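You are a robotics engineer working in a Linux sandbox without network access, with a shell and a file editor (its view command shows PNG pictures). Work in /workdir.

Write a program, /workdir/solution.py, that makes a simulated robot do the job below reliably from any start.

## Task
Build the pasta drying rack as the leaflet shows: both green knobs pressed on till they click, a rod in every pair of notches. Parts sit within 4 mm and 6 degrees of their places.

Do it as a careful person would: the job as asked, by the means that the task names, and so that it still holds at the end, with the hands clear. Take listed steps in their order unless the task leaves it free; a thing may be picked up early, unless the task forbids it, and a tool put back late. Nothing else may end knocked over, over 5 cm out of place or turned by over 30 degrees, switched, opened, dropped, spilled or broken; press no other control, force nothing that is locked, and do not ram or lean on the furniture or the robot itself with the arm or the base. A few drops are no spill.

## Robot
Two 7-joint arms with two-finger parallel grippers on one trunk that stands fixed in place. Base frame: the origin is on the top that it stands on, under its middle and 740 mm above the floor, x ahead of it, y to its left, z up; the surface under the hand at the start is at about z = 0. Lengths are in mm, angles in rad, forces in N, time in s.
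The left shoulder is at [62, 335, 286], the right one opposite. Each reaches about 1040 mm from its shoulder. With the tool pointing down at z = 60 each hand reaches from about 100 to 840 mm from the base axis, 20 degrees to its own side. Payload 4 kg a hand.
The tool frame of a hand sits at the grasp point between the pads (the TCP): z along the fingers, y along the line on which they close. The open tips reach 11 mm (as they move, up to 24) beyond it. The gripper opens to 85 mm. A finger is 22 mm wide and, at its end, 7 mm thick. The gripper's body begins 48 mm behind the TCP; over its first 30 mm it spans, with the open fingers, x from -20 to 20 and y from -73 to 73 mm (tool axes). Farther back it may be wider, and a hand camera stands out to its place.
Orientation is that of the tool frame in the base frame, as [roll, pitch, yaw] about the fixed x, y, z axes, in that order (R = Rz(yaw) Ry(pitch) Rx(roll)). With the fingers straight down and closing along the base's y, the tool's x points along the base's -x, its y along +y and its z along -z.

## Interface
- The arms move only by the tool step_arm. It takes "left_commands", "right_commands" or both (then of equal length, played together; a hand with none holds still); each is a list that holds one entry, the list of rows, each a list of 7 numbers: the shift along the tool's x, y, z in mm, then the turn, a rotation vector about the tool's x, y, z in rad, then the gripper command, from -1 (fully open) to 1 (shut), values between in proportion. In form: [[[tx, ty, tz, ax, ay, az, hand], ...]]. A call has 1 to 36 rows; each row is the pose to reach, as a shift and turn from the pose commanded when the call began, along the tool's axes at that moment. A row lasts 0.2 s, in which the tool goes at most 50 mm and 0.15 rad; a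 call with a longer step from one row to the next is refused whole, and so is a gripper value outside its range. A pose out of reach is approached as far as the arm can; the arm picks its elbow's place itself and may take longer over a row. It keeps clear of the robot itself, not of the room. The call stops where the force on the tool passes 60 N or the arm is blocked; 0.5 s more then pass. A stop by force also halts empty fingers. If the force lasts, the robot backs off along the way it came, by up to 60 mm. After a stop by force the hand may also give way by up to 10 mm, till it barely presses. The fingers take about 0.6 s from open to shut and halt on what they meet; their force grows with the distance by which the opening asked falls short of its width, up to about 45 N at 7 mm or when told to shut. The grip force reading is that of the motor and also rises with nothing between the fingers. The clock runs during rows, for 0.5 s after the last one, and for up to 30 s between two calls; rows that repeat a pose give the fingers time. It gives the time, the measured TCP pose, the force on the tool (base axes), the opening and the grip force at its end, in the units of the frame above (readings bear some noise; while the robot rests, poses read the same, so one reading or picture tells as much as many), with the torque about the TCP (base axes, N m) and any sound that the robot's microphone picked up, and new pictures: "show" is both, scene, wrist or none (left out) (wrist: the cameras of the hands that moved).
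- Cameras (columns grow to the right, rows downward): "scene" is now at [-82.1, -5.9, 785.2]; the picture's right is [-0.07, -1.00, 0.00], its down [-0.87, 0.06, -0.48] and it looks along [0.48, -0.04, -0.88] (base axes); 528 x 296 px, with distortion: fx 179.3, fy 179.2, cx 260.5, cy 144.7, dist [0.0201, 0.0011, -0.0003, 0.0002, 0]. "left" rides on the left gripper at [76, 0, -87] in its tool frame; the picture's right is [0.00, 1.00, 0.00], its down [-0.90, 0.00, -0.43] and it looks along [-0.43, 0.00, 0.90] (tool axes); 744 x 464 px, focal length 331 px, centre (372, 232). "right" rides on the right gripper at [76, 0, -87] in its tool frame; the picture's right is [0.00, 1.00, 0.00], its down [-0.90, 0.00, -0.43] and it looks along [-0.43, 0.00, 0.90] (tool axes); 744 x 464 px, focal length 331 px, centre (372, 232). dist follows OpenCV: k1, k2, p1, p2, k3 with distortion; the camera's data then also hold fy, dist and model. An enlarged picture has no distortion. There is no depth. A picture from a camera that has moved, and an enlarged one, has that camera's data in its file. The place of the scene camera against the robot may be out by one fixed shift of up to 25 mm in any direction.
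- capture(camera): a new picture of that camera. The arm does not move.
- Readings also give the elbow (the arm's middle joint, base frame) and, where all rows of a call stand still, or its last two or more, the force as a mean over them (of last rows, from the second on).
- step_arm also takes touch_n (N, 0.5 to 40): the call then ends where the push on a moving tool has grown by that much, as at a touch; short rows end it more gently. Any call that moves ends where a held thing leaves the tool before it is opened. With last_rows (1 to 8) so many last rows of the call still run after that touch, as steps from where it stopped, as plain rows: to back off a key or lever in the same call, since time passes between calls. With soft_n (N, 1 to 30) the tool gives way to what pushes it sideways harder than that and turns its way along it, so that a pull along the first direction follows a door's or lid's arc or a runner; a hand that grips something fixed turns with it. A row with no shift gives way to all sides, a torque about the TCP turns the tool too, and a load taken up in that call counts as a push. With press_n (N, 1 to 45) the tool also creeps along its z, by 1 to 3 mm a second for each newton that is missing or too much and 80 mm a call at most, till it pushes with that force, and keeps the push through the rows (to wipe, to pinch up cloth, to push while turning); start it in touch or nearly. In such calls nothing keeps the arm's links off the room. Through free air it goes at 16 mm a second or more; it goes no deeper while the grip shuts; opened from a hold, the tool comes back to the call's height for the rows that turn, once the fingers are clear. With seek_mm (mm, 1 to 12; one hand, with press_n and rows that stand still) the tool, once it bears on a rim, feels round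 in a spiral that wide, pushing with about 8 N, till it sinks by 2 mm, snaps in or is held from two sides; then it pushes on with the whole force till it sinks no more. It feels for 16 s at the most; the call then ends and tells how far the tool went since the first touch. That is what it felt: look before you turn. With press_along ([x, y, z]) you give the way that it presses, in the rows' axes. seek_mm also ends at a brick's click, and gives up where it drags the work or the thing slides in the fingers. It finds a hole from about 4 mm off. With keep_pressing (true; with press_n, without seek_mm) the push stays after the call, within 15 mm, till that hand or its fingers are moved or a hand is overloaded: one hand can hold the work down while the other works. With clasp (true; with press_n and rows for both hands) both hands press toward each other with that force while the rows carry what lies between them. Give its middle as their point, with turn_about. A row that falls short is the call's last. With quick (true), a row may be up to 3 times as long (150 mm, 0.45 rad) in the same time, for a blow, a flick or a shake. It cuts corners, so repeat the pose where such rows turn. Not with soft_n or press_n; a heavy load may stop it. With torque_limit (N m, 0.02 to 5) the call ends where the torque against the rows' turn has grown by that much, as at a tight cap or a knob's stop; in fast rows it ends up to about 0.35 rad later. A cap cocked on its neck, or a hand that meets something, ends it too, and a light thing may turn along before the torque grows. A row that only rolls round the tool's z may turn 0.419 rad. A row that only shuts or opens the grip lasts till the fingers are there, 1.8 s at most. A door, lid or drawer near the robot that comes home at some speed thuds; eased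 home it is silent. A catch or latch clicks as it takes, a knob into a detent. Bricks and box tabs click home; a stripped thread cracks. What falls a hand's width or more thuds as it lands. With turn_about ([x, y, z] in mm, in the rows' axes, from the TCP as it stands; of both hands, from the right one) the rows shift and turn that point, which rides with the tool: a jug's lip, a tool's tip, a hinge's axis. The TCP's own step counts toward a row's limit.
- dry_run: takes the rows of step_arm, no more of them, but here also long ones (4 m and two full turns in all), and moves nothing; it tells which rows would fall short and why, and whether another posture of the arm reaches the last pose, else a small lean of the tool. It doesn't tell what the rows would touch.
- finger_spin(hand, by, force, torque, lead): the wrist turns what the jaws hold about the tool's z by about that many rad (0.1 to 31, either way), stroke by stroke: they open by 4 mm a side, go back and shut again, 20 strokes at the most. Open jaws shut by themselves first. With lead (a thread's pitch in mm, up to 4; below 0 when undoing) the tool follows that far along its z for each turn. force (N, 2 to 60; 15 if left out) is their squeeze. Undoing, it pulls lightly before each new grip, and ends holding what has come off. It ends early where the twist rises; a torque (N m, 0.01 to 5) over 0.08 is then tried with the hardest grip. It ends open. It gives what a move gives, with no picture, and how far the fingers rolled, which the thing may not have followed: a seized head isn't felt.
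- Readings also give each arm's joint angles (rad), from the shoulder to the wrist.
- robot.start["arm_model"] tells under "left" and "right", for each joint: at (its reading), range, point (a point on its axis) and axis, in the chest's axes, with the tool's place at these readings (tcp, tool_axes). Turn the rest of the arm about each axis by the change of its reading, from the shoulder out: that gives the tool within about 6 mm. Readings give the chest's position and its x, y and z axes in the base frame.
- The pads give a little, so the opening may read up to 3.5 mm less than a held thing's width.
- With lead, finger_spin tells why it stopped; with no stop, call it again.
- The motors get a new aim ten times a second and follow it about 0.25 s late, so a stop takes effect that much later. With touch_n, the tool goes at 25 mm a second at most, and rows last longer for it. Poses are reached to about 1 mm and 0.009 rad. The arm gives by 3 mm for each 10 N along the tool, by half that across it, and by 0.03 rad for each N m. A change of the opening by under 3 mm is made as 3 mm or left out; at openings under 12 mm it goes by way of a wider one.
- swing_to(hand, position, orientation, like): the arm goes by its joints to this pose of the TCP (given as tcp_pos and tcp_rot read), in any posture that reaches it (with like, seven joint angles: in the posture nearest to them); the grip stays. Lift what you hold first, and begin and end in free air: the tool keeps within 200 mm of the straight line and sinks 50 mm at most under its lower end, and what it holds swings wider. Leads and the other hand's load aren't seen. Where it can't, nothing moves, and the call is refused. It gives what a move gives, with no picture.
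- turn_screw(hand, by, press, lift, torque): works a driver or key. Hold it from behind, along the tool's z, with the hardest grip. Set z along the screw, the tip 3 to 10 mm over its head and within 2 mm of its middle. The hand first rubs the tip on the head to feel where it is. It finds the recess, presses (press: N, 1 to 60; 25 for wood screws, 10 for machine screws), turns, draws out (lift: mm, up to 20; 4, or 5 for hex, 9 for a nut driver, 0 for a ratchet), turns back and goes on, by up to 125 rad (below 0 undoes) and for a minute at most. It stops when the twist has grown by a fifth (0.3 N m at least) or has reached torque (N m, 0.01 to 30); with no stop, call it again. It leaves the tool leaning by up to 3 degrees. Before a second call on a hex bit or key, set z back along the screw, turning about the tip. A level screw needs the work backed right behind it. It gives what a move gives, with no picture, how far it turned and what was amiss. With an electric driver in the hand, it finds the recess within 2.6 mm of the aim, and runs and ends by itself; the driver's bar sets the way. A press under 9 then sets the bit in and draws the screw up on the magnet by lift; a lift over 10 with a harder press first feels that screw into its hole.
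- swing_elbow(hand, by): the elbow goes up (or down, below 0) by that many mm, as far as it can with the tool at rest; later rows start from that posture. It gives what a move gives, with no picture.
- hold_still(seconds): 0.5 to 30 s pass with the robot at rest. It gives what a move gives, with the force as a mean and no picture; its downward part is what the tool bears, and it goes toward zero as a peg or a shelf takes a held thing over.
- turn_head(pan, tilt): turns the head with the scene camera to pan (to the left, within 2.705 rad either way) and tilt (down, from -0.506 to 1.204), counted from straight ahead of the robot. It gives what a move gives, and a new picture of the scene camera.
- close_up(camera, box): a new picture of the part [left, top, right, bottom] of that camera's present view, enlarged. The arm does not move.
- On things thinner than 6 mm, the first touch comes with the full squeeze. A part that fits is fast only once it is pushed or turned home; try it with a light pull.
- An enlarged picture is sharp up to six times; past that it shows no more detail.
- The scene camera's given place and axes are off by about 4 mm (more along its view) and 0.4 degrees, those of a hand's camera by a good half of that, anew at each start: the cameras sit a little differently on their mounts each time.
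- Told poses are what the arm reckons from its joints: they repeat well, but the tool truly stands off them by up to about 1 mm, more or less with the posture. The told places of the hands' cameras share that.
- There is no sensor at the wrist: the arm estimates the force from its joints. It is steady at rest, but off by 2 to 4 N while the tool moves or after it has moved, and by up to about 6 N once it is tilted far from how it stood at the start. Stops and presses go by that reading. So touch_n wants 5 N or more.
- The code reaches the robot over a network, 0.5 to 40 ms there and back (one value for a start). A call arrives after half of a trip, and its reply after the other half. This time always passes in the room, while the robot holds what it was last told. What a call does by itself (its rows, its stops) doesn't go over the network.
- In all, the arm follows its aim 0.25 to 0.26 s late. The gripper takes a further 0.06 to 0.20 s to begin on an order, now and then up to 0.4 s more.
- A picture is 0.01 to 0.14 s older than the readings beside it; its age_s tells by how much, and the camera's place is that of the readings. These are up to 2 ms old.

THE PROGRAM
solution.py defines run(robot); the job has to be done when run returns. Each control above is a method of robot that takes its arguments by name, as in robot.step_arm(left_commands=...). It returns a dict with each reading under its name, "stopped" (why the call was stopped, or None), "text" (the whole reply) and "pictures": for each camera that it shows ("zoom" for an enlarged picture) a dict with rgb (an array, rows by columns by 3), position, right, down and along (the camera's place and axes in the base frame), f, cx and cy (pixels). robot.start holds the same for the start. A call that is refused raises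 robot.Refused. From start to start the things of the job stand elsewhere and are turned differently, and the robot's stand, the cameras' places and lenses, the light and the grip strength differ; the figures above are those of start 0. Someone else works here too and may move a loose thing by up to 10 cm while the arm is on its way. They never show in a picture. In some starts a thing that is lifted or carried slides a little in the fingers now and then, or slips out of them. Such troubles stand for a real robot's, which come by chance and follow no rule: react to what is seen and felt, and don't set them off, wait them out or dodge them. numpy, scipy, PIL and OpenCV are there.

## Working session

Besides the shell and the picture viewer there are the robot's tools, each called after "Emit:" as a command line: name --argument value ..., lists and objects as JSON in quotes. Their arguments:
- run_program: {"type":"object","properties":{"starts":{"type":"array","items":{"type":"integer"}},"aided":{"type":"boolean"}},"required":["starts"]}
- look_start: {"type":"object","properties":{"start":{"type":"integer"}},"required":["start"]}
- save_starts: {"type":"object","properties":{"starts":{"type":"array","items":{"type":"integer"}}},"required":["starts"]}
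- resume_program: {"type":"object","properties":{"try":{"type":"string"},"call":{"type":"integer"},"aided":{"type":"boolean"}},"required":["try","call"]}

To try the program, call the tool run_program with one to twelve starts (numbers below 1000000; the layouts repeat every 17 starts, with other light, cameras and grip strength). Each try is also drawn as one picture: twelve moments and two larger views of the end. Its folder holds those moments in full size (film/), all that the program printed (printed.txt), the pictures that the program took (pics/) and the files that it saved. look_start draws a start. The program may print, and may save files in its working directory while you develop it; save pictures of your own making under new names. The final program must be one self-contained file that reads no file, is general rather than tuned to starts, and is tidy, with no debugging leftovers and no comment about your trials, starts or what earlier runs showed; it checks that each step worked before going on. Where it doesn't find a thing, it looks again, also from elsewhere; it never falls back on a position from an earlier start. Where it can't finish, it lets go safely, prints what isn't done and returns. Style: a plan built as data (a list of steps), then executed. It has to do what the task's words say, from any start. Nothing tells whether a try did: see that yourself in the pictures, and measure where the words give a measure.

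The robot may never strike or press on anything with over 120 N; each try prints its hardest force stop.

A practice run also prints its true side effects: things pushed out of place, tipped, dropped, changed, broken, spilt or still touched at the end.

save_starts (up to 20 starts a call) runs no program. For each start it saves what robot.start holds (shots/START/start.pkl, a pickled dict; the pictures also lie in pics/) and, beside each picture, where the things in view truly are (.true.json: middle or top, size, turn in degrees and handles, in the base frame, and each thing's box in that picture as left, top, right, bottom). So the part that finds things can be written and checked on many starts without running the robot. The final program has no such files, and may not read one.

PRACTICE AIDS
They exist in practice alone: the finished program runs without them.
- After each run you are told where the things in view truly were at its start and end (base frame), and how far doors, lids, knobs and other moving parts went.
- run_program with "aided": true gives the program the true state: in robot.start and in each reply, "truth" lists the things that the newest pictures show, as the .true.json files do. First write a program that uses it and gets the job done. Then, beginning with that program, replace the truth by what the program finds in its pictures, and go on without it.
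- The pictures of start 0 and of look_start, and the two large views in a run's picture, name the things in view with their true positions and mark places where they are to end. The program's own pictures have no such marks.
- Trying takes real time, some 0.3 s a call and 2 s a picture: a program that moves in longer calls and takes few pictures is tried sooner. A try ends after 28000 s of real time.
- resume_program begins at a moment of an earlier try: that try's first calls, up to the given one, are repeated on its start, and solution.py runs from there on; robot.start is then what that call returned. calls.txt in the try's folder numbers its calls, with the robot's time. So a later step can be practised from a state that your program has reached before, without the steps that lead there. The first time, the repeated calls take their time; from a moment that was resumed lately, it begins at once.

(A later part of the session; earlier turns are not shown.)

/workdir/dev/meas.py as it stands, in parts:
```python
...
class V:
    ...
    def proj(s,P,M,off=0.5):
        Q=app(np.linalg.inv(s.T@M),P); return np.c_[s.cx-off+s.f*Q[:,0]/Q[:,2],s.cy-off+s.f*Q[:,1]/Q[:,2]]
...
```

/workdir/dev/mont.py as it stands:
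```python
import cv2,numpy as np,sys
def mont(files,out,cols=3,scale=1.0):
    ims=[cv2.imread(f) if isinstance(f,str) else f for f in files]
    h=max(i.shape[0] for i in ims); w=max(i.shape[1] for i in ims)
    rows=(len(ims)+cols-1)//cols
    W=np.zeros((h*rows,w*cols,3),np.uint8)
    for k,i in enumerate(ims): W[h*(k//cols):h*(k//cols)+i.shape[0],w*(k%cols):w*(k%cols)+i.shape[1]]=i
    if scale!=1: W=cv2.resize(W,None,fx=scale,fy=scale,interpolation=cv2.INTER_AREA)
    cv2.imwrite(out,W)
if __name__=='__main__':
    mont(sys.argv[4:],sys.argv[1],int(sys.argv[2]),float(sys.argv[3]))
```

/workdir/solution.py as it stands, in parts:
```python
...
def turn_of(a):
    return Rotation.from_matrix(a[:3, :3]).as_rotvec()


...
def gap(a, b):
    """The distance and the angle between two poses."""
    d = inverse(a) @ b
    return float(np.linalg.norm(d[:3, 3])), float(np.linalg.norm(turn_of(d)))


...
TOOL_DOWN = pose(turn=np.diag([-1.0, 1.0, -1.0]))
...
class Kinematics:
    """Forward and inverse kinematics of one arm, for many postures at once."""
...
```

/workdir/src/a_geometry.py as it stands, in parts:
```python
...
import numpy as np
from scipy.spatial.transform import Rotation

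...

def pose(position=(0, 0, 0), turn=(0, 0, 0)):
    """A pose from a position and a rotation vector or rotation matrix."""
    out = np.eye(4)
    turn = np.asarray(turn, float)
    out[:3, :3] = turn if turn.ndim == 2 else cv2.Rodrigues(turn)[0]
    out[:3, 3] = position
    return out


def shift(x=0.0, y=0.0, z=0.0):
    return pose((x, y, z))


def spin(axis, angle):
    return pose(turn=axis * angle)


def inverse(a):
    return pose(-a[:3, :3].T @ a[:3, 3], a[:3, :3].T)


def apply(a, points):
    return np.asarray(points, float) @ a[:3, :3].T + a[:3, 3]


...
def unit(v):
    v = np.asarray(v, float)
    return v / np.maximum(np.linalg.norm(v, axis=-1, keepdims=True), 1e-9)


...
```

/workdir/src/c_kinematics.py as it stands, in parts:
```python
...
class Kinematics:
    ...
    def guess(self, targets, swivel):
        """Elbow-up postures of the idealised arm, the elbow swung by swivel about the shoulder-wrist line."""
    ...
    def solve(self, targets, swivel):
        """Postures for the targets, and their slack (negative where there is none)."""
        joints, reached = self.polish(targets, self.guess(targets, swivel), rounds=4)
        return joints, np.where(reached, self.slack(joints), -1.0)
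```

View /workdir/pics/a.png

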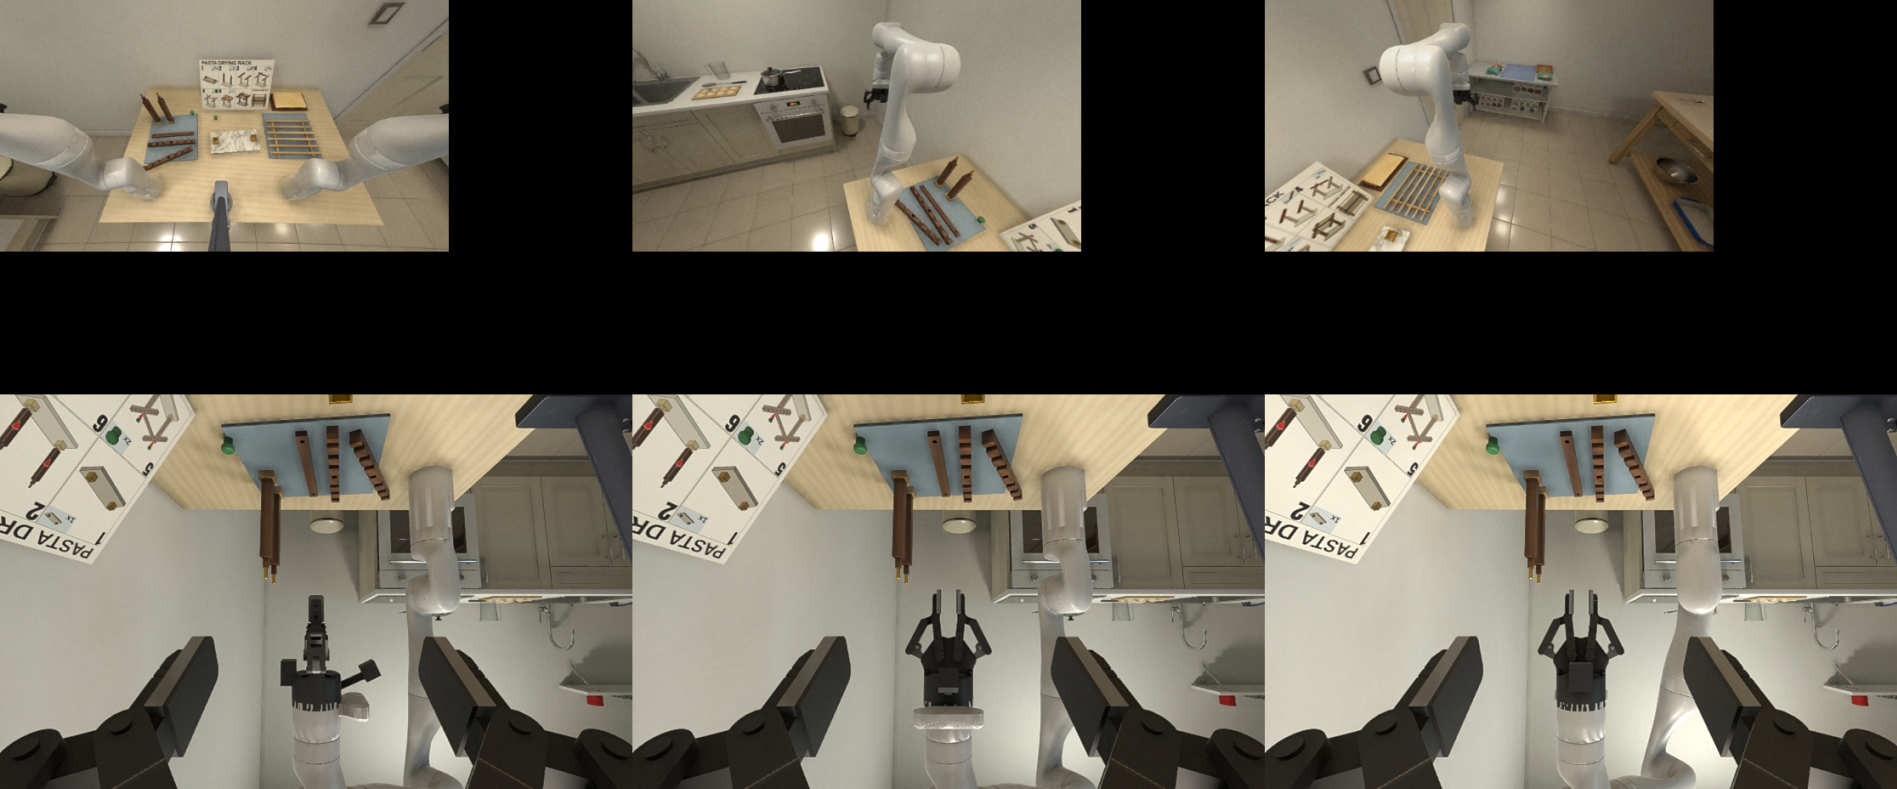

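```bash
cd /workdir; cat > /tmp/t.py <<'EOF'
import sys; sys.path.insert(0,'dev')
from meas import *
from mont import mont
out=[]
for n,yp,ax in [('hand0',130,330),('hand1',130,330),('hand2',130,330)]:
    v=V(f'runs/004_start0/{n}_right.pkl')
    xs,zs=np.meshgrid(np.arange(-120,120,.4),np.arange(320,-40,-.4))
    P=np.c_[xs.ravel()+330,np.full(xs.size,yp),zs.ravel()+330]; uv=v.proj(P,np.eye(4)).astype('f4').reshape(*xs.shape,2)
    im=cv2.remap(v.rgb[:,:,::-1],uv[...,0],uv[...,1],cv2.INTER_CUBIC); im=(255*(im/255)**.6).astype('u1')
    for x in range(-120,120,20): cv2.line(im,(int((x+120)/.4),0),(int((x+120)/.4),899),(0,200,0) if x else (0,0,255),1); cv2.putText(im,str(x),(int((x+120)/.4),12),0,.4,(255,0,0))
    for z in range(-40,320,20): cv2.line(im,(0,int((320-z)/.4)),(599,int((320-z)/.4)),(0,200,0) if z else (0,0,255),1); cv2.putText(im,str(z),(0,int((320-z)/.4)),0,.4,(255,0,0))
    out.append(im); print(v.T[:3,3])
mont(out,'pics/a.png',3)
EOF
python3 /tmp/t.py
```

```text
[ 328.9 -314.8  363.6]
[ 328.9 -314.8  363.6]
[ 328.9 -314.8  363.6]
```

View /workdir/pics/a.png

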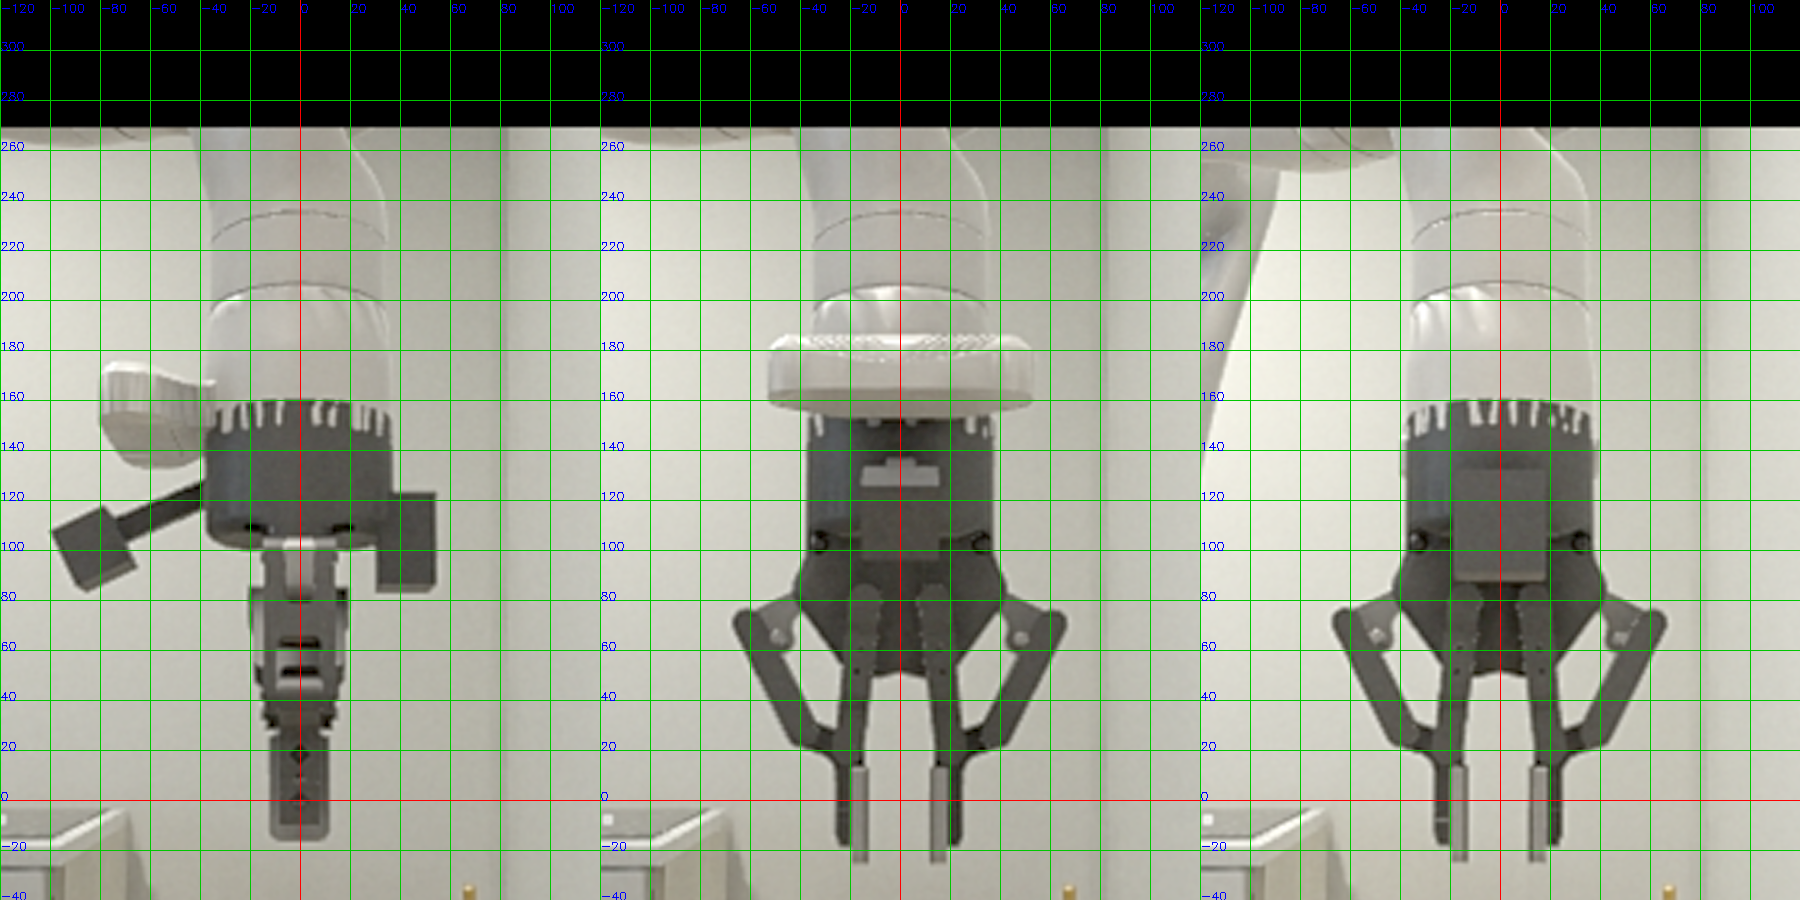

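```bash
cd /workdir; sed -i 's/^from scipy.spatial.transform import Rotation/from scipy.spatial import ConvexHull\nfrom scipy.spatial.transform import Rotation/' src/a_geometry.py
cat > src/b_shapes.py <<'EOF'
# ----------------------------------------------------------------------------
# The kit: sizes of the parts and their shapes
# ----------------------------------------------------------------------------

SLAB_TOP, SOCKET_TOP, POST_SPAN = 20.0, 52.0, 105.0
SHOULDER, TENON_TOP, PIN_TOP = 200.0, 225.5, 249.5
ARM_HEIGHT, NOTCH_FLOOR, BAR_HEIGHT, KNOB_HEIGHT = 26.0, 16.0, 12.0, 26.0
NOTCHES = (-110.0, -75.0, -40.0, 40.0, 75.0, 110.0)
ROD_RADIUS, BOARD_TOP = 6.0, 8.0


def corners_of(low, high):
    return np.array(list(itertools.product(*zip(low, high))), float)


class Shape:
    """A thing in its own frame: convex pieces, and the sharp edges by which it is recognised."""

    def __init__(self, colour=None):
        self.colour = colour
        self.planes = []
        self.boxes = np.zeros((0, 2, 3))
        self.edges = np.zeros((0, 2, 3))
        self.rounds = []

    def piece(self, vertices):
        vertices = np.asarray(vertices, float)
        self.planes.append(np.unique(np.round(ConvexHull(vertices).equations, 4), axis=0))
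        self.boxes = np.r_[self.boxes, [[vertices.min(axis=0), vertices.max(axis=0)]]]
        return self

    def loop(self, points):
        points = np.asarray(points, float)
        self.edges = np.r_[self.edges, np.stack([points, np.roll(points, -1, axis=0)], axis=1)]
        return self

    def line(self, start, end):
        self.edges = np.r_[self.edges, [[start, end]]]
        return self

    def block(self, low, high, edges=True):
        corners = corners_of(low, high)
        for i, j in itertools.combinations(range(8), 2):
            if edges and i ^ j in (1, 2, 4):
                self.line(corners[i], corners[j])
        return self.piece(corners)

    def square(self, x, z, side, y=0.0):
        return self.loop([(x + a * side / 2, y + b * side / 2, z) for a, b in ((1, 1), (-1, 1), (-1, -1), (1, -1))])

    def circle(self, x, z, radius):
        return self.loop(self._rings([(radius, z)], 16) + [x, 0, 0])

    def lathe(self, profile, frame=np.eye(4)):
        """A convex piece turned about the frame's z, from (radius, height) pairs."""
        self.rounds.append(apply(frame, self._rings(profile, 48)))
        return self.piece(apply(frame, self._rings(profile, 20)))

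    @staticmethod
    def _rings(profile, count):
        angles = np.arange(count) * 2 * np.pi / count
        return np.array([(r * np.cos(a), r * np.sin(a), z) for r, z in profile for a in angles])

    @property
    def bounds(self):
        return self.boxes[:, 0].min(axis=0), self.boxes[:, 1].max(axis=0)

    def blocks(self, starts, end, grow=0.0):
        """Whether the segments from the starts to the end pass through the shape, grown by that much."""
        hit = np.zeros(len(starts), bool)
        for planes in self.planes:
            near = starts @ planes[:, :3].T + planes[:, 3] - grow
            far = planes[:, :3] @ end + planes[:, 3] - grow
            with np.errstate(divide="ignore", invalid="ignore"):
                share = near / (near - far)
            enter = np.where(near > 0, np.where(far < 0, share, 2.0), 0.0).max(axis=1)
            leave = np.where((near <= 0) & (far > 0), share, 1.0).min(axis=1)
            hit |= enter < leave
        return hit

    def distance(self, points):
        """The signed distance from the points to the boxes round the pieces."""
        middle, half = self.boxes.mean(axis=1), (self.boxes[:, 1] - self.boxes[:, 0]) / 2
        out = np.abs(points[:, None] - middle) - half
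        return (np.linalg.norm(np.maximum(out, 0), axis=2) + np.minimum(out.max(axis=2), 0)).min(axis=1)


def base_shape():
    shape = Shape("base").block((-135, -65, 0), (135, 65, SLAB_TOP))
    for x in (-POST_SPAN, POST_SPAN):
        for side in (-1, 1):
            shape.block((x + side * 12.7, -16, SLAB_TOP), (x + side * 16, 16, SOCKET_TOP), edges=False)
            shape.block((x - 16, side * 12.7, SLAB_TOP), (x + 16, side * 16, SOCKET_TOP), edges=False)
            for other in (-1, 1):
                shape.line((x + side * 16, other * 16, SLAB_TOP), (x + side * 16, other * 16, SOCKET_TOP))
        for z, side in ((SOCKET_TOP, 32.1), (SOCKET_TOP, 25.7), (SLAB_TOP, 32.1)):
            shape.square(x, z, side)
    return shape


def post_shape():
    shape = Shape("walnut").block((-12, -12, 0), (12, 12, SHOULDER)).block((-6, -6, SHOULDER), (6, 6, TENON_TOP - 1.5))
    return shape.lathe([(4, TENON_TOP - 1.5), (4, PIN_TOP - 1), (3, PIN_TOP)])


def arm_shape():
    shape = Shape("walnut").block((-128, -11, 0), (128, 11, NOTCH_FLOOR), edges=False)
    profile = [(-128, 0), (-128, ARM_HEIGHT)]
    for x in NOTCHES:
        flank = [(7.9, ARM_HEIGHT), (6.4, ARM_HEIGHT - 2.2), (6.4, NOTCH_FLOOR)]
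        profile += [(x - dx, z) for dx, z in flank] + [(x + dx, z) for dx, z in flank[::-1]]
    profile += [(128, ARM_HEIGHT), (128, 0)]
    for y in (-11, 11):
        shape.loop([(x, y, z) for x, z in profile])
    for x, z in profile:
        if z != ARM_HEIGHT - 2.2:
            shape.line((x, -11, z), (x, 11, z))
    for tooth in [profile[:5]] + [profile[k:k + 6] for k in range(5, 35, 6)] + [profile[-5:]]:
        shape.piece([(x, y, z) for x, z in tooth for y in (-11, 11)])
    return shape.square(0, ARM_HEIGHT, 13.2).square(0, 0, 13.2)


def bar_shape():
    shape = Shape("walnut").block((-120, -11, 0), (120, 11, BAR_HEIGHT))
    for x, z in itertools.product((-POST_SPAN, POST_SPAN), (0, BAR_HEIGHT)):
        shape.circle(x, z, 4.75)
    return shape


def knob_shape():
    crown = [(8.5 + 4 * np.cos(a), KNOB_HEIGHT - 4 + 4 * np.sin(a)) for a in np.linspace(0, np.pi / 2, 5)]
    return Shape("green").lathe([(9, 0), (9, 14)]).lathe([(9, 14), (12.5, 17.5)] + crown)


def rod_shape():
    return Shape("beech").lathe([(5, -135), (ROD_RADIUS, -134), (ROD_RADIUS, 134), (5, 135)], spin(Y, np.pi / 2))


def fingertip(width):
    """How far the finger tips reach beyond the TCP at this opening."""
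    return 24.0 + 57.15 * (np.sqrt(1 - (width / 114.3 - 0.103) ** 2) - 0.9947)


def gripper_shape(width):
    """The fingers and the palm in the tool frame, as far as they can hide things from the camera."""
    shape, half, tip = Shape(), width / 2, fingertip(width)
    for side in (-1, 1):
        outlines = [
            (11, [(half, tip), (half + 7, tip), (half + 7, tip - 38), (half, tip - 38)]),
            (8, [(half + 7, tip - 6), (half + 14, tip - 6), (half + 14, tip - 46), (half + 7, tip - 46)]),
            (15, [(half + 8, tip - 40), (half + 32, tip - 43), (73, -72), (45, -85)]),
            (20, [(half, tip - 39), (half + 14, tip - 44), (22, -85), (6, -85)]),
        ]
        for depth, outline in outlines:
            shape.piece([(x, side * y, z) for y, z in outline for x in (-depth, depth)])
    return shape.block((-20, -24, -90), (20, 24, -48), edges=False)


SHAPES = {"base": base_shape(), "post": post_shape(), "arm": arm_shape(), "bar": bar_shape(),
          "knob": knob_shape(), "rod": rod_shape()}


@dataclass(eq=False)
class Thing:
    """A thing and where it is believed to be."""
    kind: str
    pose: np.ndarray

    @property
    def shape(self):
        return SHAPES[self.kind]

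    @property
    def middle(self):
        return apply(self.pose, np.mean(self.shape.bounds, axis=0))
EOF
cat > src/d_vision.py <<'EOF'
# ----------------------------------------------------------------------------
# Pictures, colours and the fitting of shapes to pictures
# ----------------------------------------------------------------------------

CAMERA_MOUNT = pose((76, 0, -87), np.array([[0, -0.902, -0.4317], [1, 0, 0], [0, -0.4317, 0.902]]))


def ramp(values, low, high):
    return np.clip((values - low) / (high - low), 0, 1)


def tints(rgb):
    """Redness, yellowness and brightness, on a log scale."""
    log = np.log(np.asarray(rgb, np.float32) + 4)
    return np.stack([log[..., 0] - log[..., 1], log[..., 1] - log[..., 2], log.mean(axis=-1)], axis=-1)


def table_tint(rgb):
    """The tint of the bare table top, which is the commonest bright, yellowish colour in view."""
    values = tints(cv2.GaussianBlur(rgb[:300], (0, 0), 1.5)[::3, ::3]).reshape(-1, 3)
    values = values[values[:, 2] > np.percentile(values[:, 2], 40)]
    centre = np.array([0.16, 0.27, np.median(values[:, 2])])
    for radius in (0.16, 0.12, 0.09, 0.07):
        near = np.linalg.norm(values[:, :2] - centre[:2], axis=1) < radius
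        if near.sum() > 50:
            centre = np.median(values[near], axis=0)
    return centre


def likeness(colour, tint):
    """How much tints, taken relative to the table's, look like a material (0 to 1)."""
    red, yellow, light = np.moveaxis(tint, -1, 0)
    if colour == "walnut":
        return ramp(red - 0.6 * np.maximum(yellow, 0), 0.0, 0.09) * ramp(-light, 0.15, 0.4) * ramp(-yellow, -0.35, -0.2)
    if colour == "green":
        return ramp(-red, 0.24, 0.4) * ramp(yellow, -0.2, -0.05)
    if colour == "brass":
        return ramp(yellow - np.maximum(red, 0), 0.22, 0.42) * ramp(red, -0.25, -0.12)
    if colour == "marble":
        return ramp(-yellow, 0.05, 0.12) * ramp(light, -0.3, -0.05)
    if colour == "base":
        return np.maximum(likeness("marble", tint), likeness("brass", tint))
    if colour == "mat":
        return ramp(-yellow - red, 0.22, 0.32) * ramp(-light, 0.05, 0.25) * ramp(light, -1.5, -1.1) * ramp(red, -0.4, -0.3)
    if colour == "beech":
        return ramp(yellow + red, 0.05, 0.17) * ramp(yellow - 0.7 * red, -0.02, 0.05) * ramp(-yellow, -0.6, -0.45)
    return ramp(-np.hypot(red, yellow), -0.14, -0.08) * ramp(light, -0.6, -0.4)


class View:
    """A picture of a hand camera, with the camera's and the tool's pose in some frame."""

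    def __init__(self, picture, width, table, correction=np.eye(4)):
        axes = np.array([picture["right"], picture["down"], picture["along"]], float).T
        self.told = pose(picture["position"], Rotation.from_matrix(axes).as_matrix())
        self.tool = self.told @ inverse(CAMERA_MOUNT)
        self.camera = self.told @ correction
        self.focal = float(picture["f"])
        self.centre = np.array([picture["cx"], picture["cy"]], float) - 0.5
        self.image = cv2.GaussianBlur(np.asarray(picture["rgb"], np.float32), (0, 0), 0.7)
        self.size = np.array(self.image.shape[1::-1])
        self.gripper = gripper_shape(width)
        self.table = table

    def project(self, points):
        return project(self, apply(inverse(self.camera), points))

    def depth(self, points):
        return apply(inverse(self.camera), points)[..., 2]

    def inside(self, pixels, margin=3):
        return ((pixels >= margin) & (pixels <= self.size - 1 - margin)).all(axis=-1)

    def sample(self, pixels):
        grid = np.asarray(pixels, np.float32)
        return cv2.remap(self.image, grid[..., 0], grid[..., 1], cv2.INTER_LINEAR, borderMode=cv2.BORDER_REPLICATE)

    def like(self, colour, rgb=None):
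        return likeness(colour, tints(self.image if rgb is None else rgb) - self.table)

    def sees(self, points, others=()):
        """Whether the points are in the picture and hidden neither by the fingers nor by other things."""
        seen = self.inside(self.project(points)) & (self.depth(points) > 20)
        for shape, place, grow in [(self.gripper, self.tool, 1.2)] + [(o.shape, o.pose, 0.3) for o in others]:
            if seen.any():
                back = inverse(place)
                seen[seen] = ~shape.blocks(apply(back, points[seen]), apply(back, self.camera[:3, 3]), grow)
        return seen


def project(view, local):
    return view.centre + view.focal * local[..., :2] / np.maximum(local[..., 2:], 1.0)


@dataclass
class Trace:
    """Points on the visible edges of a shape in one view."""
    view: View
    points: np.ndarray
    pixels: np.ndarray
    normals: np.ndarray
    outline: np.ndarray
    scale: np.ndarray
    found: np.ndarray = None
    weight: np.ndarray = None


def trace(view, shape, place, others=(), spacing=4.0):
    """Where the shape's edges should appear. On its outline, the normals point outward."""
    to_camera = inverse(view.camera) @ place
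    edges = [shape.edges]
    for vertices in shape.rounds:
        ring = vertices[cv2.convexHull(np.float32(project(view, apply(to_camera, vertices))), returnPoints=False)[:, 0]]
        edges.append(np.stack([ring, np.roll(ring, -1, axis=0)], axis=1))
    edges = np.concatenate(edges)
    counts = np.ceil(np.linalg.norm(edges[:, 1] - edges[:, 0], axis=1) / 0.4).astype(int)
    which = np.repeat(np.arange(len(edges)), counts)
    share = (np.arange(len(which)) - np.repeat(np.cumsum(counts) - counts, counts) + 0.5) / counts[which]
    step = ((edges[:, 1] - edges[:, 0]) / counts[:, None])[which]
    points = edges[which, 0] + step * (share * counts[which])[:, None]
    local = apply(to_camera, points)
    pixels = project(view, local)
    along = project(view, apply(to_camera, points + step)) - pixels
    run = np.cumsum(np.minimum(np.linalg.norm(along, axis=1), 50)) // (spacing * np.sqrt(view.focal / 331))
    keep = np.flatnonzero((np.diff(run, prepend=0) > 0) & view.inside(pixels) & (local[:, 2] > 20))
    eye = inverse(to_camera)[:3, 3]
    keep = keep[~shape.blocks(points[keep], eye, -0.12)]
    keep = keep[view.sees(apply(place, points[keep]), others)]
    points, pixels, scale = points[keep], pixels[keep], view.focal / local[keep, 2]
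    normals = unit(along[keep] @ [[0, 1], [-1, 0]])
    covered = []
    for side in (-1, 1):
        probe = pixels + side * normals * np.maximum(1.0, 0.35 * scale)[:, None]
        rays = np.c_[(probe - view.centre) / view.focal, np.ones(len(probe))] * 3000
        covered.append(shape.blocks(apply(inverse(to_camera), rays), eye))
    normals[covered[1] & ~covered[0]] *= -1
    return Trace(view, points, pixels, normals, covered[0] != covered[1], scale)


def match(track, colour, reach, outline_only=False):
    """Looks across each traced edge, by up to reach mm, for the edge in the picture."""
    view = track.view
    if not len(track.points):
        track.found, track.weight = track.pixels, np.zeros(0)
        return track
    span = np.clip(reach * track.scale, 2.0, 45.0)[:, None]
    offsets = np.arange(-np.ceil(span.max()) - 2, np.ceil(span.max()) + 2.1, 0.5)
    grid = track.pixels[:, None] + offsets[None, :, None] * track.normals[:, None]
    sideways = (track.normals @ [[0, 1], [-1, 0]])[:, None] * np.sqrt(view.focal / 331)
    profile = sum(view.sample(grid + k * sideways) for k in (-1.2, 0, 1.2)) / 3
    slope = np.linalg.norm(profile[:, 5:-3] - profile[:, 3:-5], axis=2)
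    contrast = slope / (np.linalg.norm(profile[:, 4:-4], axis=2) + 40)
    like = view.like(colour, profile)
    border = np.where(track.outline[:, None], like[:, :-8] - like[:, 8:], 0.0)
    offsets = offsets[4:-4]
    peak = (slope >= np.roll(slope, 1, axis=1)) & (slope > np.roll(slope, -1, axis=1)) & (np.abs(offsets) < span)
    peak &= view.inside(grid[:, 4:-4], 1)
    strength = ramp(contrast, 0.012, 0.05) * (1 + np.minimum(contrast, 0.3)) * np.where(
        track.outline[:, None], 0.3 + 0.7 * np.maximum(border, -0.3), 0.0 if outline_only else 0.4)
    score = np.where(peak, strength * np.exp(-0.8 * (offsets / span) ** 2), 0.0)
    rows, best = np.arange(len(score)), np.clip(score.argmax(axis=1), 1, len(offsets) - 2)
    before, top, after = (slope[rows, best + k] for k in (-1, 0, 1))
    fine = np.clip(0.5 * (before - after) / np.minimum(before - 2 * top + after, -1e-6), -1, 1)
    track.found = track.pixels + (offsets[best] + 0.5 * fine)[:, None] * track.normals
    track.weight = np.where(score[rows, best] > 0, strength[rows, best], 0.0)
    return track


def settle(tracks, frames_of, values, sigma, reach):
    """Robust Gauss-Newton steps on values (prior: zero, within sigma); frames_of gives each track's camera-from-shape pose."""
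    def errors(guess):
        return np.concatenate([((project(t.view, apply(frame, t.points)) - t.found) * t.normals).sum(axis=1)
                               for t, frame in zip(tracks, frames_of(guess))])

    noise = np.concatenate([np.full(len(t.points), 0.45 * np.sqrt(t.view.focal / 331)) for t in tracks])
    width = np.maximum(np.concatenate([t.scale for t in tracks]) * reach * 0.3, noise)
    weight = np.concatenate([t.weight / np.sqrt(1 + len(t.points) / 30) for t in tracks]) / noise**2
    start = errors(values)
    steps = sigma * 1e-3
    jac = np.stack([(errors(values + step) - start) / step.sum() for step in np.diag(steps)], axis=1)
    change = np.zeros(len(values))
    for slack in (3.0, 2.0, 1.4, 1.0, 1.0):
        robust = weight / (1 + ((start + jac @ change) / (width * slack)) ** 2) ** 2
        normal = jac.T @ (jac * robust[:, None]) + np.diag(sigma**-2.0)
        change = -np.linalg.solve(normal, jac.T @ (robust * start) + values / sigma**2)
    return values + change, np.sqrt(np.diag(np.linalg.inv(normal)))


def narrowing(reach):
    """The search widths (mm) of the rounds of a fit."""
    widths = [reach, reach]
    while widths[-1] > 0.7:
        widths.append(widths[-1] * 0.62)
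    return widths


@dataclass
class Fit:
    """A fitted pose. support: the share of the outline that was found; evidence: found less missing edge, in mm."""
    pose: np.ndarray
    spread: np.ndarray
    support: float = 0.0
    evidence: float = 0.0
    fill: float = 0.0
    length: float = 0.0


def fit(shape, start, views, sigma, reach, others=(), frame=None):
    """Fits the shape's pose to the views. sigma: how far it may shift and turn in the frame (default: about its middle)."""
    if frame is None:
        frame = start @ shift(*np.mean(shape.bounds, axis=0))
    sigma, inner = np.asarray(sigma, float), inverse(frame) @ start
    values, spread = np.zeros(6), sigma

    def placed(guess):
        return frame @ pose(guess[:3], guess[3:]) @ inner

    for width in narrowing(reach):
        tracks = [match(trace(view, shape, placed(values), others), shape.colour, width, width > 3) for view in views]
        tracks = [t for t in tracks if len(t.points) > 3]
        if not tracks:
            return Fit(start, sigma)
        backs = [inverse(t.view.camera) for t in tracks]
        values, spread = settle(tracks, lambda guess: [back @ placed(guess) for back in backs], values, sigma, width)
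    return judge(shape, placed(values), views, others, spread)


def judge(shape, place, views, others=(), spread=None):
    """How well the views bear out that the shape is at this place."""
    hits, outline, lengths, fills = [], [], [], []
    for view in views:
        track = match(trace(view, shape, place, others), shape.colour, 0.7)
        if len(track.points):
            miss = np.linalg.norm(track.found - track.pixels, axis=1)
            hits.append((track.weight > 0.1) & (miss < np.maximum(1.1, 0.6 * track.scale)))
            outline.append(track.outline)
            lengths.append(4.0 * np.sqrt(view.focal / 331) / track.scale)
            inward = track.pixels - track.normals * np.maximum(2.0, 1.5 * track.scale)[:, None]
            fills.append(view.like(shape.colour, view.sample(inward[None]))[0])
    if not hits or not np.concatenate(outline).any():
        return Fit(place, spread)
    hits, outline, lengths, fills = map(np.concatenate, (hits, outline, lengths, fills))
    return Fit(place, spread, float(hits[outline].mean()), float((lengths * np.where(hits, 1.0, -0.8)).sum()),
               float(fills[outline].mean()), float(lengths[outline].sum()))
EOF
cat > dev/lib.py <<'EOF'
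import glob, pickle, time, sys, json, os
for _f in sorted(glob.glob('/workdir/src/[a-y]_*.py')): exec(compile(open(_f).read(),_f,'exec'))
np.set_printoptions(precision=3,suppress=True,linewidth=200)
sys.path.insert(0,'/workdir/dev')
from mont import mont
def overlay(view,things,others=(),gain=1.0):
    im=np.clip(view.image[:,:,::-1]*gain,0,255).astype('u1').copy()
    for t in things:
        tr=trace(view,t.shape,t.pose,[o for o in others if o is not t])
        for p,o in zip(tr.pixels,tr.outline): cv2.circle(im,(int(p[0]*16),int(p[1]*16)),14,(0,255,0) if o else (255,255,0),-1,shift=4)
    return im
def show(T): return f'{np.round(T[:3,3],2)} rpy{np.round(np.degrees(Rotation.from_matrix(T[:3,:3]).as_euler("xyz")),2)}'
def showfit(f): return f'{show(f.pose)} sup {f.support:.2f} ev {f.evidence:.0f} fill {f.fill:.2f} len {f.length:.0f} spread {f.spread}'
EOF
cat > /tmp/t.py <<'EOF'
exec(open('dev/lib.py').read())
D='runs/003_start0/'
L=lambda n:pickle.load(open(D+n+'.pkl','rb'))
tab=table_tint(L('b0_left')['rgb']); print(tab)
for n in ['b1_left','b3_left','k0_left','a0_left','a1_left','p0_left','p1_left']: print(n,table_tint(L(n)['rgb']))
C=pose((.5,-.43,-2.6),(.0013,0,.002))
V=lambda n:View(L(n),85,tab,C)
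out=[]
for kind,T,vs in [('base',shift(309,-70,0)@spin(Z,-1.5),['b0_left','b0_z1_zoom']),('knob',shift(469,36,0),['k0_left','k0_z0_zoom','k1_z0_zoom']),('arm',shift(293,272,8)@spin(Z,1.68),['a1_left']),('bar',shift(343,284,8)@spin(Z,1.68),['a1_left']),('post',shift(441,313,8)@spin(Z,.05),['p1_left','p0_left'])]:
    vs=[V(n) for n in vs]; t=time.time(); f=fit(SHAPES[kind],T,vs,[10,10,3,.01,.01,.1],8); print(kind,showfit(f),time.time()-t)
    out+=[overlay(v,[Thing(kind,f.pose)]) for v in vs]
mont(out,'pics/a.png',3,.85)
EOF
python3 /tmp/t.py
```

```text
[0.133 0.247 5.261]
b1_left [0.135 0.251 5.181]
b3_left [0.135 0.251 5.201]
k0_left [0.144 0.285 4.987]
a0_left [0.134 0.252 5.202]
a1_left [0.134 0.26  5.102]
p0_left [0.139 0.283 4.956]
p1_left [0.139 0.269 5.176]
base [306.15 -71.86   0.  ] rpy[ -0.04  -0.16 -85.1 ] sup 0.93 ev 1506 fill 0.78 len 779 spread [0.078 0.068 0.174 0.002 0.001 0.001] 0.11288881301879883
knob [466.65  38.29   0.38] rpy[ 0.42 -0.99 -0.83] sup 0.96 ev 298 fill 0.83 len 279 spread [0.057 0.035 0.06  0.005 0.005 0.044] 0.06694579124450684
arm [290.35 276.08   8.57] rpy[-0.63  0.07 95.11] sup 0.99 ev 1241 fill 0.94 len 633 spread [0.13  0.13  0.192 0.006 0.003 0.002] 0.048070669174194336
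bar [351.84 284.01   2.68] rpy[-0.18 -0.01 95.16] sup 0.99 ev 730 fill 0.97 len 484 spread [0.678 0.944 1.08  0.008 0.009 0.007] 0.021792888641357422
post [442.19 310.16   8.28] rpy[0.02 0.05 5.53] sup 0.94 ev 726 fill 0.76 len 797 spread [0.147 0.119 0.16  0.001 0.002 0.009] 0.049771785736083984
```

View /workdir/pics/a.png

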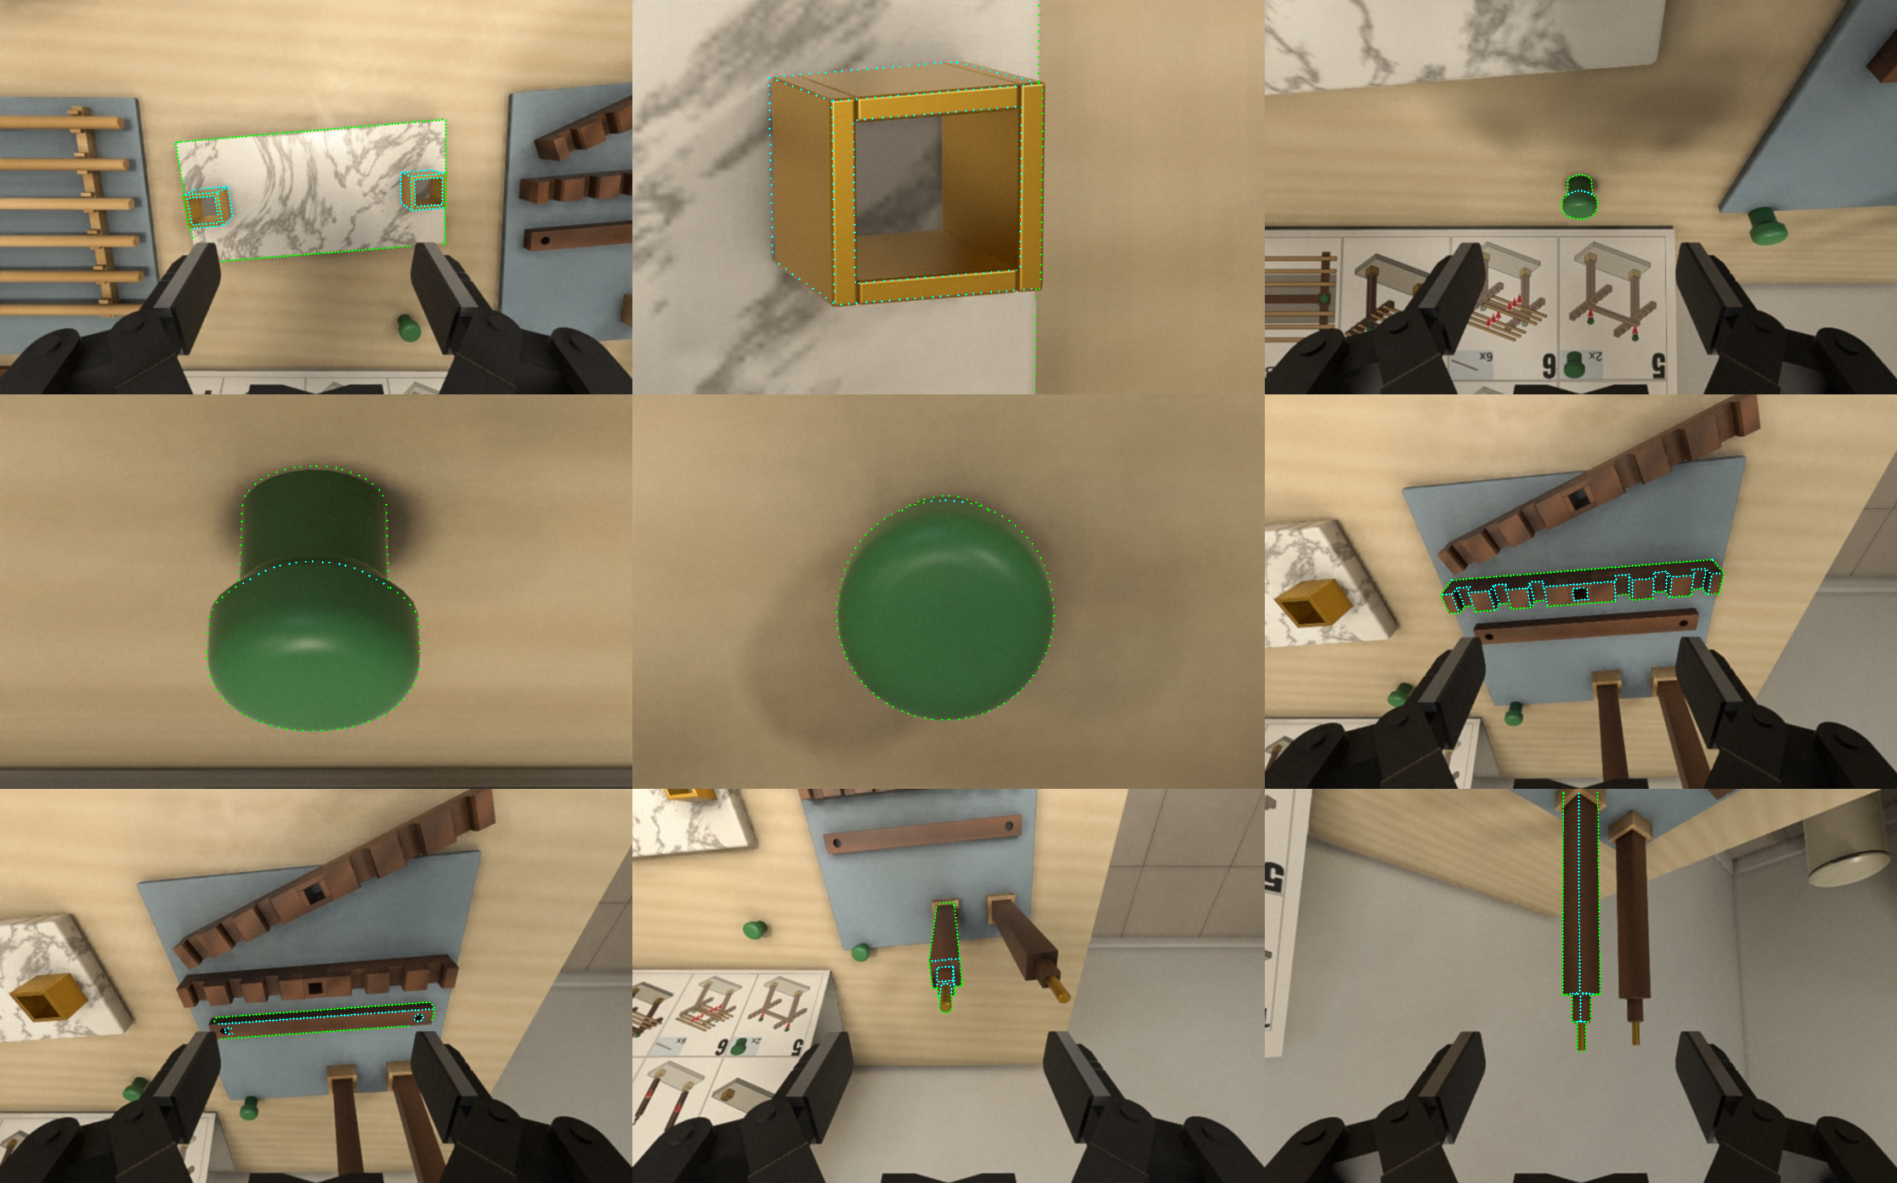

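```bash
cd /workdir; cat > src/f_hand.py <<'EOF'
# ----------------------------------------------------------------------------
# One arm with its gripper and camera
# ----------------------------------------------------------------------------

FULL_OPENING = 85.0


class Hand:
    """Moves one arm in base-frame poses and takes pictures with its camera."""

    def __init__(self, robot, name, readings):
        self.robot, self.name, self.readings = robot, name, readings
        chest = pose(readings["chest position"], np.array(readings["chest axes"], float).T)
        self.arm = Kinematics(readings["arm_model"][name], chest)
        self.aim = self.pose
        self.opening = self.width
        self.correction = np.eye(4)
        self.table = table_tint(readings["pictures"][name]["rgb"])
        self.held = None
        self.heard = ""

    @property
    def pose(self):
        turn = Rotation.from_euler("xyz", self.readings[self.name + "_tcp_rot"]).as_matrix()
        return pose(self.readings[self.name + "_tcp_pos"], turn)

    @property
    def joints(self):
        return np.array(self.readings[self.name + "_joint angles"], float)

    @property
    def width(self):
        return float(self.readings[self.name + "_width"])

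    @property
    def force(self):
        return np.array(self.readings[self.name + "_force"], float)

    def note(self, reply, aim=None):
        """Keeps the readings of a reply; returns why the call stopped, if it did."""
        self.readings.update({key: value for key, value in reply.items() if key != "pictures"})
        self.heard += reply["text"]
        if aim is not None:
            distance, angle = gap(aim, self.pose)
            self.aim = self.pose if reply["stopped"] or distance > 2.5 or angle > 0.02 else aim
        return reply["stopped"]

    def rows(self, target, speed=40.0, turn_speed=0.12):
        change = inverse(self.aim) @ target
        step = np.r_[change[:3, 3], turn_of(change)]
        count = int(max(1, np.ceil(np.linalg.norm(step[:3]) / speed), np.ceil(np.linalg.norm(step[3:]) / turn_speed)))
        return [[*(step * k / min(count, 34)).tolist(), self.grip] for k in range(1, min(count, 34) + 1)]

    @property
    def grip(self):
        return float(np.clip(1 - 2 * self.opening / FULL_OPENING, -1, 1))

    def play(self, rows, aim, **options):
        return self.note(self.robot.step_arm(**{self.name + "_commands": [rows]}, **options), aim)

    def go(self, target, speed=40.0, rest=0, **options):
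        """A straight move, at speed mm a row; returns why it stopped, if it did."""
        rows = self.rows(target, speed)
        return self.play(rows + rows[-1:] * rest, target, **options)

    def swing(self, target, joints):
        angles = Rotation.from_matrix(target[:3, :3]).as_euler("xyz")
        return self.note(self.robot.swing_to(hand=self.name, position=target[:3, 3].tolist(),
                                             orientation=angles.tolist(), like=joints.tolist()), target)

    def set_opening(self, opening):
        self.opening = opening
        return self.go(self.aim, rest=2)

    def press(self, force, direction, rows=5, **options):
        """Creeps along a base-frame direction till it pushes with this force."""
        along = (self.aim[:3, :3].T @ direction).tolist()
        stopped = self.play([[0.0] * 6 + [self.grip]] * rows, None, press_n=force, press_along=along, **options)
        self.aim = self.pose
        return stopped

    def wait(self, seconds=0.5):
        self.note(self.robot.hold_still(seconds=seconds))

    def look(self):
        """A picture taken at rest."""
        self.wait()
        return self.view(self.robot.capture(camera=self.name)["pictures"][self.name])

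    def view(self, picture):
        view = View(picture, self.width, self.table, self.correction)
        view.table = np.r_[self.table[:2], table_brightness(picture["rgb"], self.table)]
        return view

    def zoom(self, view, points, margin=8.0):
        """An enlarged picture of these points, with a margin in mm; None if they are out of the picture."""
        points = np.atleast_2d(points)
        pixels = view.project(points)
        if not view.inside(pixels.mean(axis=0), -10):
            return None
        pad = margin * view.focal / view.depth(points).min()
        share = np.clip(((np.ptp(pixels, axis=0) + 2 * pad) / view.size).max(), 1 / 5, 0.8)
        half = view.size * share / 2
        centre = np.clip((pixels.min(axis=0) + pixels.max(axis=0)) / 2, half, view.size - half)
        box = np.r_[centre - half, centre + half]
        zoomed = View(self.robot.close_up(camera=self.name, box=box.tolist())["pictures"]["zoom"],
                      self.width, view.table, self.correction)
        zoomed.table = view.table + [0, 0, exposure_step(view, zoomed, box)]
        return zoomed
EOF
cat >> src/d_vision.py <<'EOF'


def table_brightness(rgb, table):
    """The table's brightness in this picture, whose exposure is its own."""
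    values = tints(cv2.GaussianBlur(rgb, (0, 0), 1.5)[::4, ::4]).reshape(-1, 3)
    bare = (np.linalg.norm(values[:, :2] - table[:2], axis=1) < 0.07) & (values[:, 2] > table[2] - 0.6)
    return float(np.median(values[bare, 2])) if bare.mean() > 0.03 else table[2]


def exposure_step(view, zoomed, box):
    """How much brighter an enlarged picture is than the part of the view that it shows."""
    left, top, right, bottom = np.round(box).astype(int)
    return float(tints(zoomed.image[::4, ::4])[..., 2].mean() - tints(view.image[top:bottom, left:right])[..., 2].mean())
EOF
cat > dev/exp_common.py <<'EOF'
import pickle,time
np.set_printoptions(precision=3,suppress=True,linewidth=200)
def overlay(view,things,others=(),gain=1.0):
    im=np.clip(view.image[:,:,::-1]*gain,0,255).astype('u1').copy()
    for t in things:
        tr=trace(view,t.shape,t.pose,[o for o in others if o is not t])
        for p,o in zip(tr.pixels,tr.outline): cv2.circle(im,(int(p[0]*16),int(p[1]*16)),14,(0,255,0) if o else (255,255,0),-1,shift=4)
    return im
def show(T): return f'{np.round(T[:3,3],2)} rpy{np.round(np.degrees(Rotation.from_matrix(T[:3,:3]).as_euler("xyz")),2)}'
def showfit(f): return f'{show(f.pose)} sup {f.support:.2f} ev {f.evidence:.0f} fill {f.fill:.2f} len {f.length:.0f} spread {f.spread}'
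N=[0]
def dump(name,views,things):
    for v in views:
        N[0]+=1; cv2.imwrite(f'o{N[0]:03d}_{name}.png',overlay(v,things,things))
def sw(h,T,s=0):
    ss=np.array([s,s+.3,s-.3,s+.6,s-.6]); q,sl=h.arm.solve(np.array([T]*5),ss); k=np.argmax(np.minimum(sl,.3)-.1*np.abs(ss-s)); r=h.swing(T,q[k]); 
    if r or sl[k]<0: print('swing',r,sl)
def state(h,tag,st=None):
    extra=[l for l in h.readings['text'].split('\n') if not l.startswith(('left_','right_','time','chest','head','left joints','right joints'))]
    print(f'{tag}: t={h.readings["time"]} stop={st} {show(h.pose)} F={h.force} M={h.readings[h.name+"_moment"]} w={h.width} gf={h.readings[h.name+"_grip_force"]} {extra}')
EOF
cat > dev/exp1.py <<'EOF'
def run(robot):
    rd=dict(robot.start); L=Hand(robot,'left',rd); R=Hand(robot,'right',rd); h=L
    L.correction=pose((.5,-.43,-2.6),(.0013,0,.002))
    R.go(shift(330,-450,400)@TOOL_DOWN)
    base=Thing('base',shift(307,-72,0)@spin(Z,np.radians(-85)))
    for k,(px,py,sx) in enumerate([(443,310,105),(436,384,-105)]):
        post=Thing('post',shift(px,py,8)@spin(Z,np.radians(5+90)))
        G=shift(0,0,PIN_TOP-42)@TOOL_DOWN
        sw(h,shift(-30*0,0,90)@post.pose@G@shift(30,0,0)); h.set_opening(44)
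        v=h.look(); z=h.zoom(v,apply(post.pose,[[0,0,190],[0,0,250]]),20)
        f=fit(post.shape,post.pose,[v,z],[5,5,.5,.01,.01,.05],5); print('post',showfit(f)); post.pose=f.pose; dump('post',[v,z],[post])
        h.go(shift(0,0,75)@post.pose@G); st=h.go(post.pose@G,touch_n=8); state(h,'down',st)
        h.set_opening(0); state(h,'closed')
        grip=inverse(h.pose)@post.pose
        st=h.go(shift(0,0,70)@h.aim,speed=15); state(h,'lifted',st)
        goal=base.pose@shift(sx*-1,0,SLAB_TOP)@spin(Z,np.pi)
        hover=shift(0,0,32+15)@goal@inverse(grip)
        h.go(shift(330,250,280)@pose(turn=h.aim[:3,:3]))
        sw(h,shift(0,0,20)@hover); h.go(hover)
        for it in range(2):
            v=h.look(); post.pose=v.tool@grip
            z=h.zoom(v,apply(post.pose,[[0,0,0],[0,0,-20]]),25)
            f=fit(post.shape,post.pose,[v,z],[3,.7,3,.006,.05,.01],4,frame=v.tool); grip=inverse(v.tool)@f.pose; post.pose=f.pose; print('held',showfit(f),'grip',show(grip))
            f=fit(base.shape,base.pose,[v,z],[3,3,.7,.002,.002,.02],4,[post]); base.pose=f.pose; print('base',showfit(f))
            dump('hover',[v,z],[post,base])
            goal=base.pose@shift(sx*-1,0,SLAB_TOP)@spin(Z,np.pi)
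            print('rel',show(inverse(goal)@post.pose))
            for j in range(3):
                want=shift(0,0,32+5)@goal@inverse(grip)
                h.go(h.aim@inverse(h.pose)@want,rest=2); print('   rel',show(inverse(goal)@h.pose@grip))
        if k==0:
            sw(R,shift(330,-200,120)@spin(Z,1.7)@spin(Y,-1.0)@TOOL_DOWN); v=R.look(); z=R.zoom(v,apply(goal,[[0,0,35]]),20); dump('side',[v,z],[])
            sw(R,shift(330,-450,400)@TOOL_DOWN)
        state(h,'before')
        st=h.go(h.aim@shift(0,0,42),touch_n=10); state(h,'insert',st); print('   rel',show(inverse(goal)@h.pose@grip))
        if (inverse(goal)@h.pose@grip)[2,3]>20:
            st=h.press(15,-Z,seek_mm=4); state(h,'seek',st); print('   rel',show(inverse(goal)@h.pose@grip))
            st=h.go(h.aim@shift(0,0,42),touch_n=10); state(h,'insert',st); print('   rel',show(inverse(goal)@h.pose@grip))
        h.set_opening(44); state(h,'opened'); h.go(shift(0,0,80)@h.aim); h.go(h.aim@shift(30,30,0))
        v=h.look(); z=h.zoom(v,apply(goal,[[0,0,190],[0,0,250]]),20)
        f=fit(post.shape,goal,[v,z],[.5,.5,.7,.03,.03,.05],5,[base],frame=goal); print('placed',showfit(f),'rel',show(inverse(goal)@f.pose)); post.pose=f.pose; dump('placed',[v,z],[post,base])
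EOF
cat src/[a-f]_*.py dev/exp_common.py dev/exp1.py > solution.py
```

```text
(no output)
```

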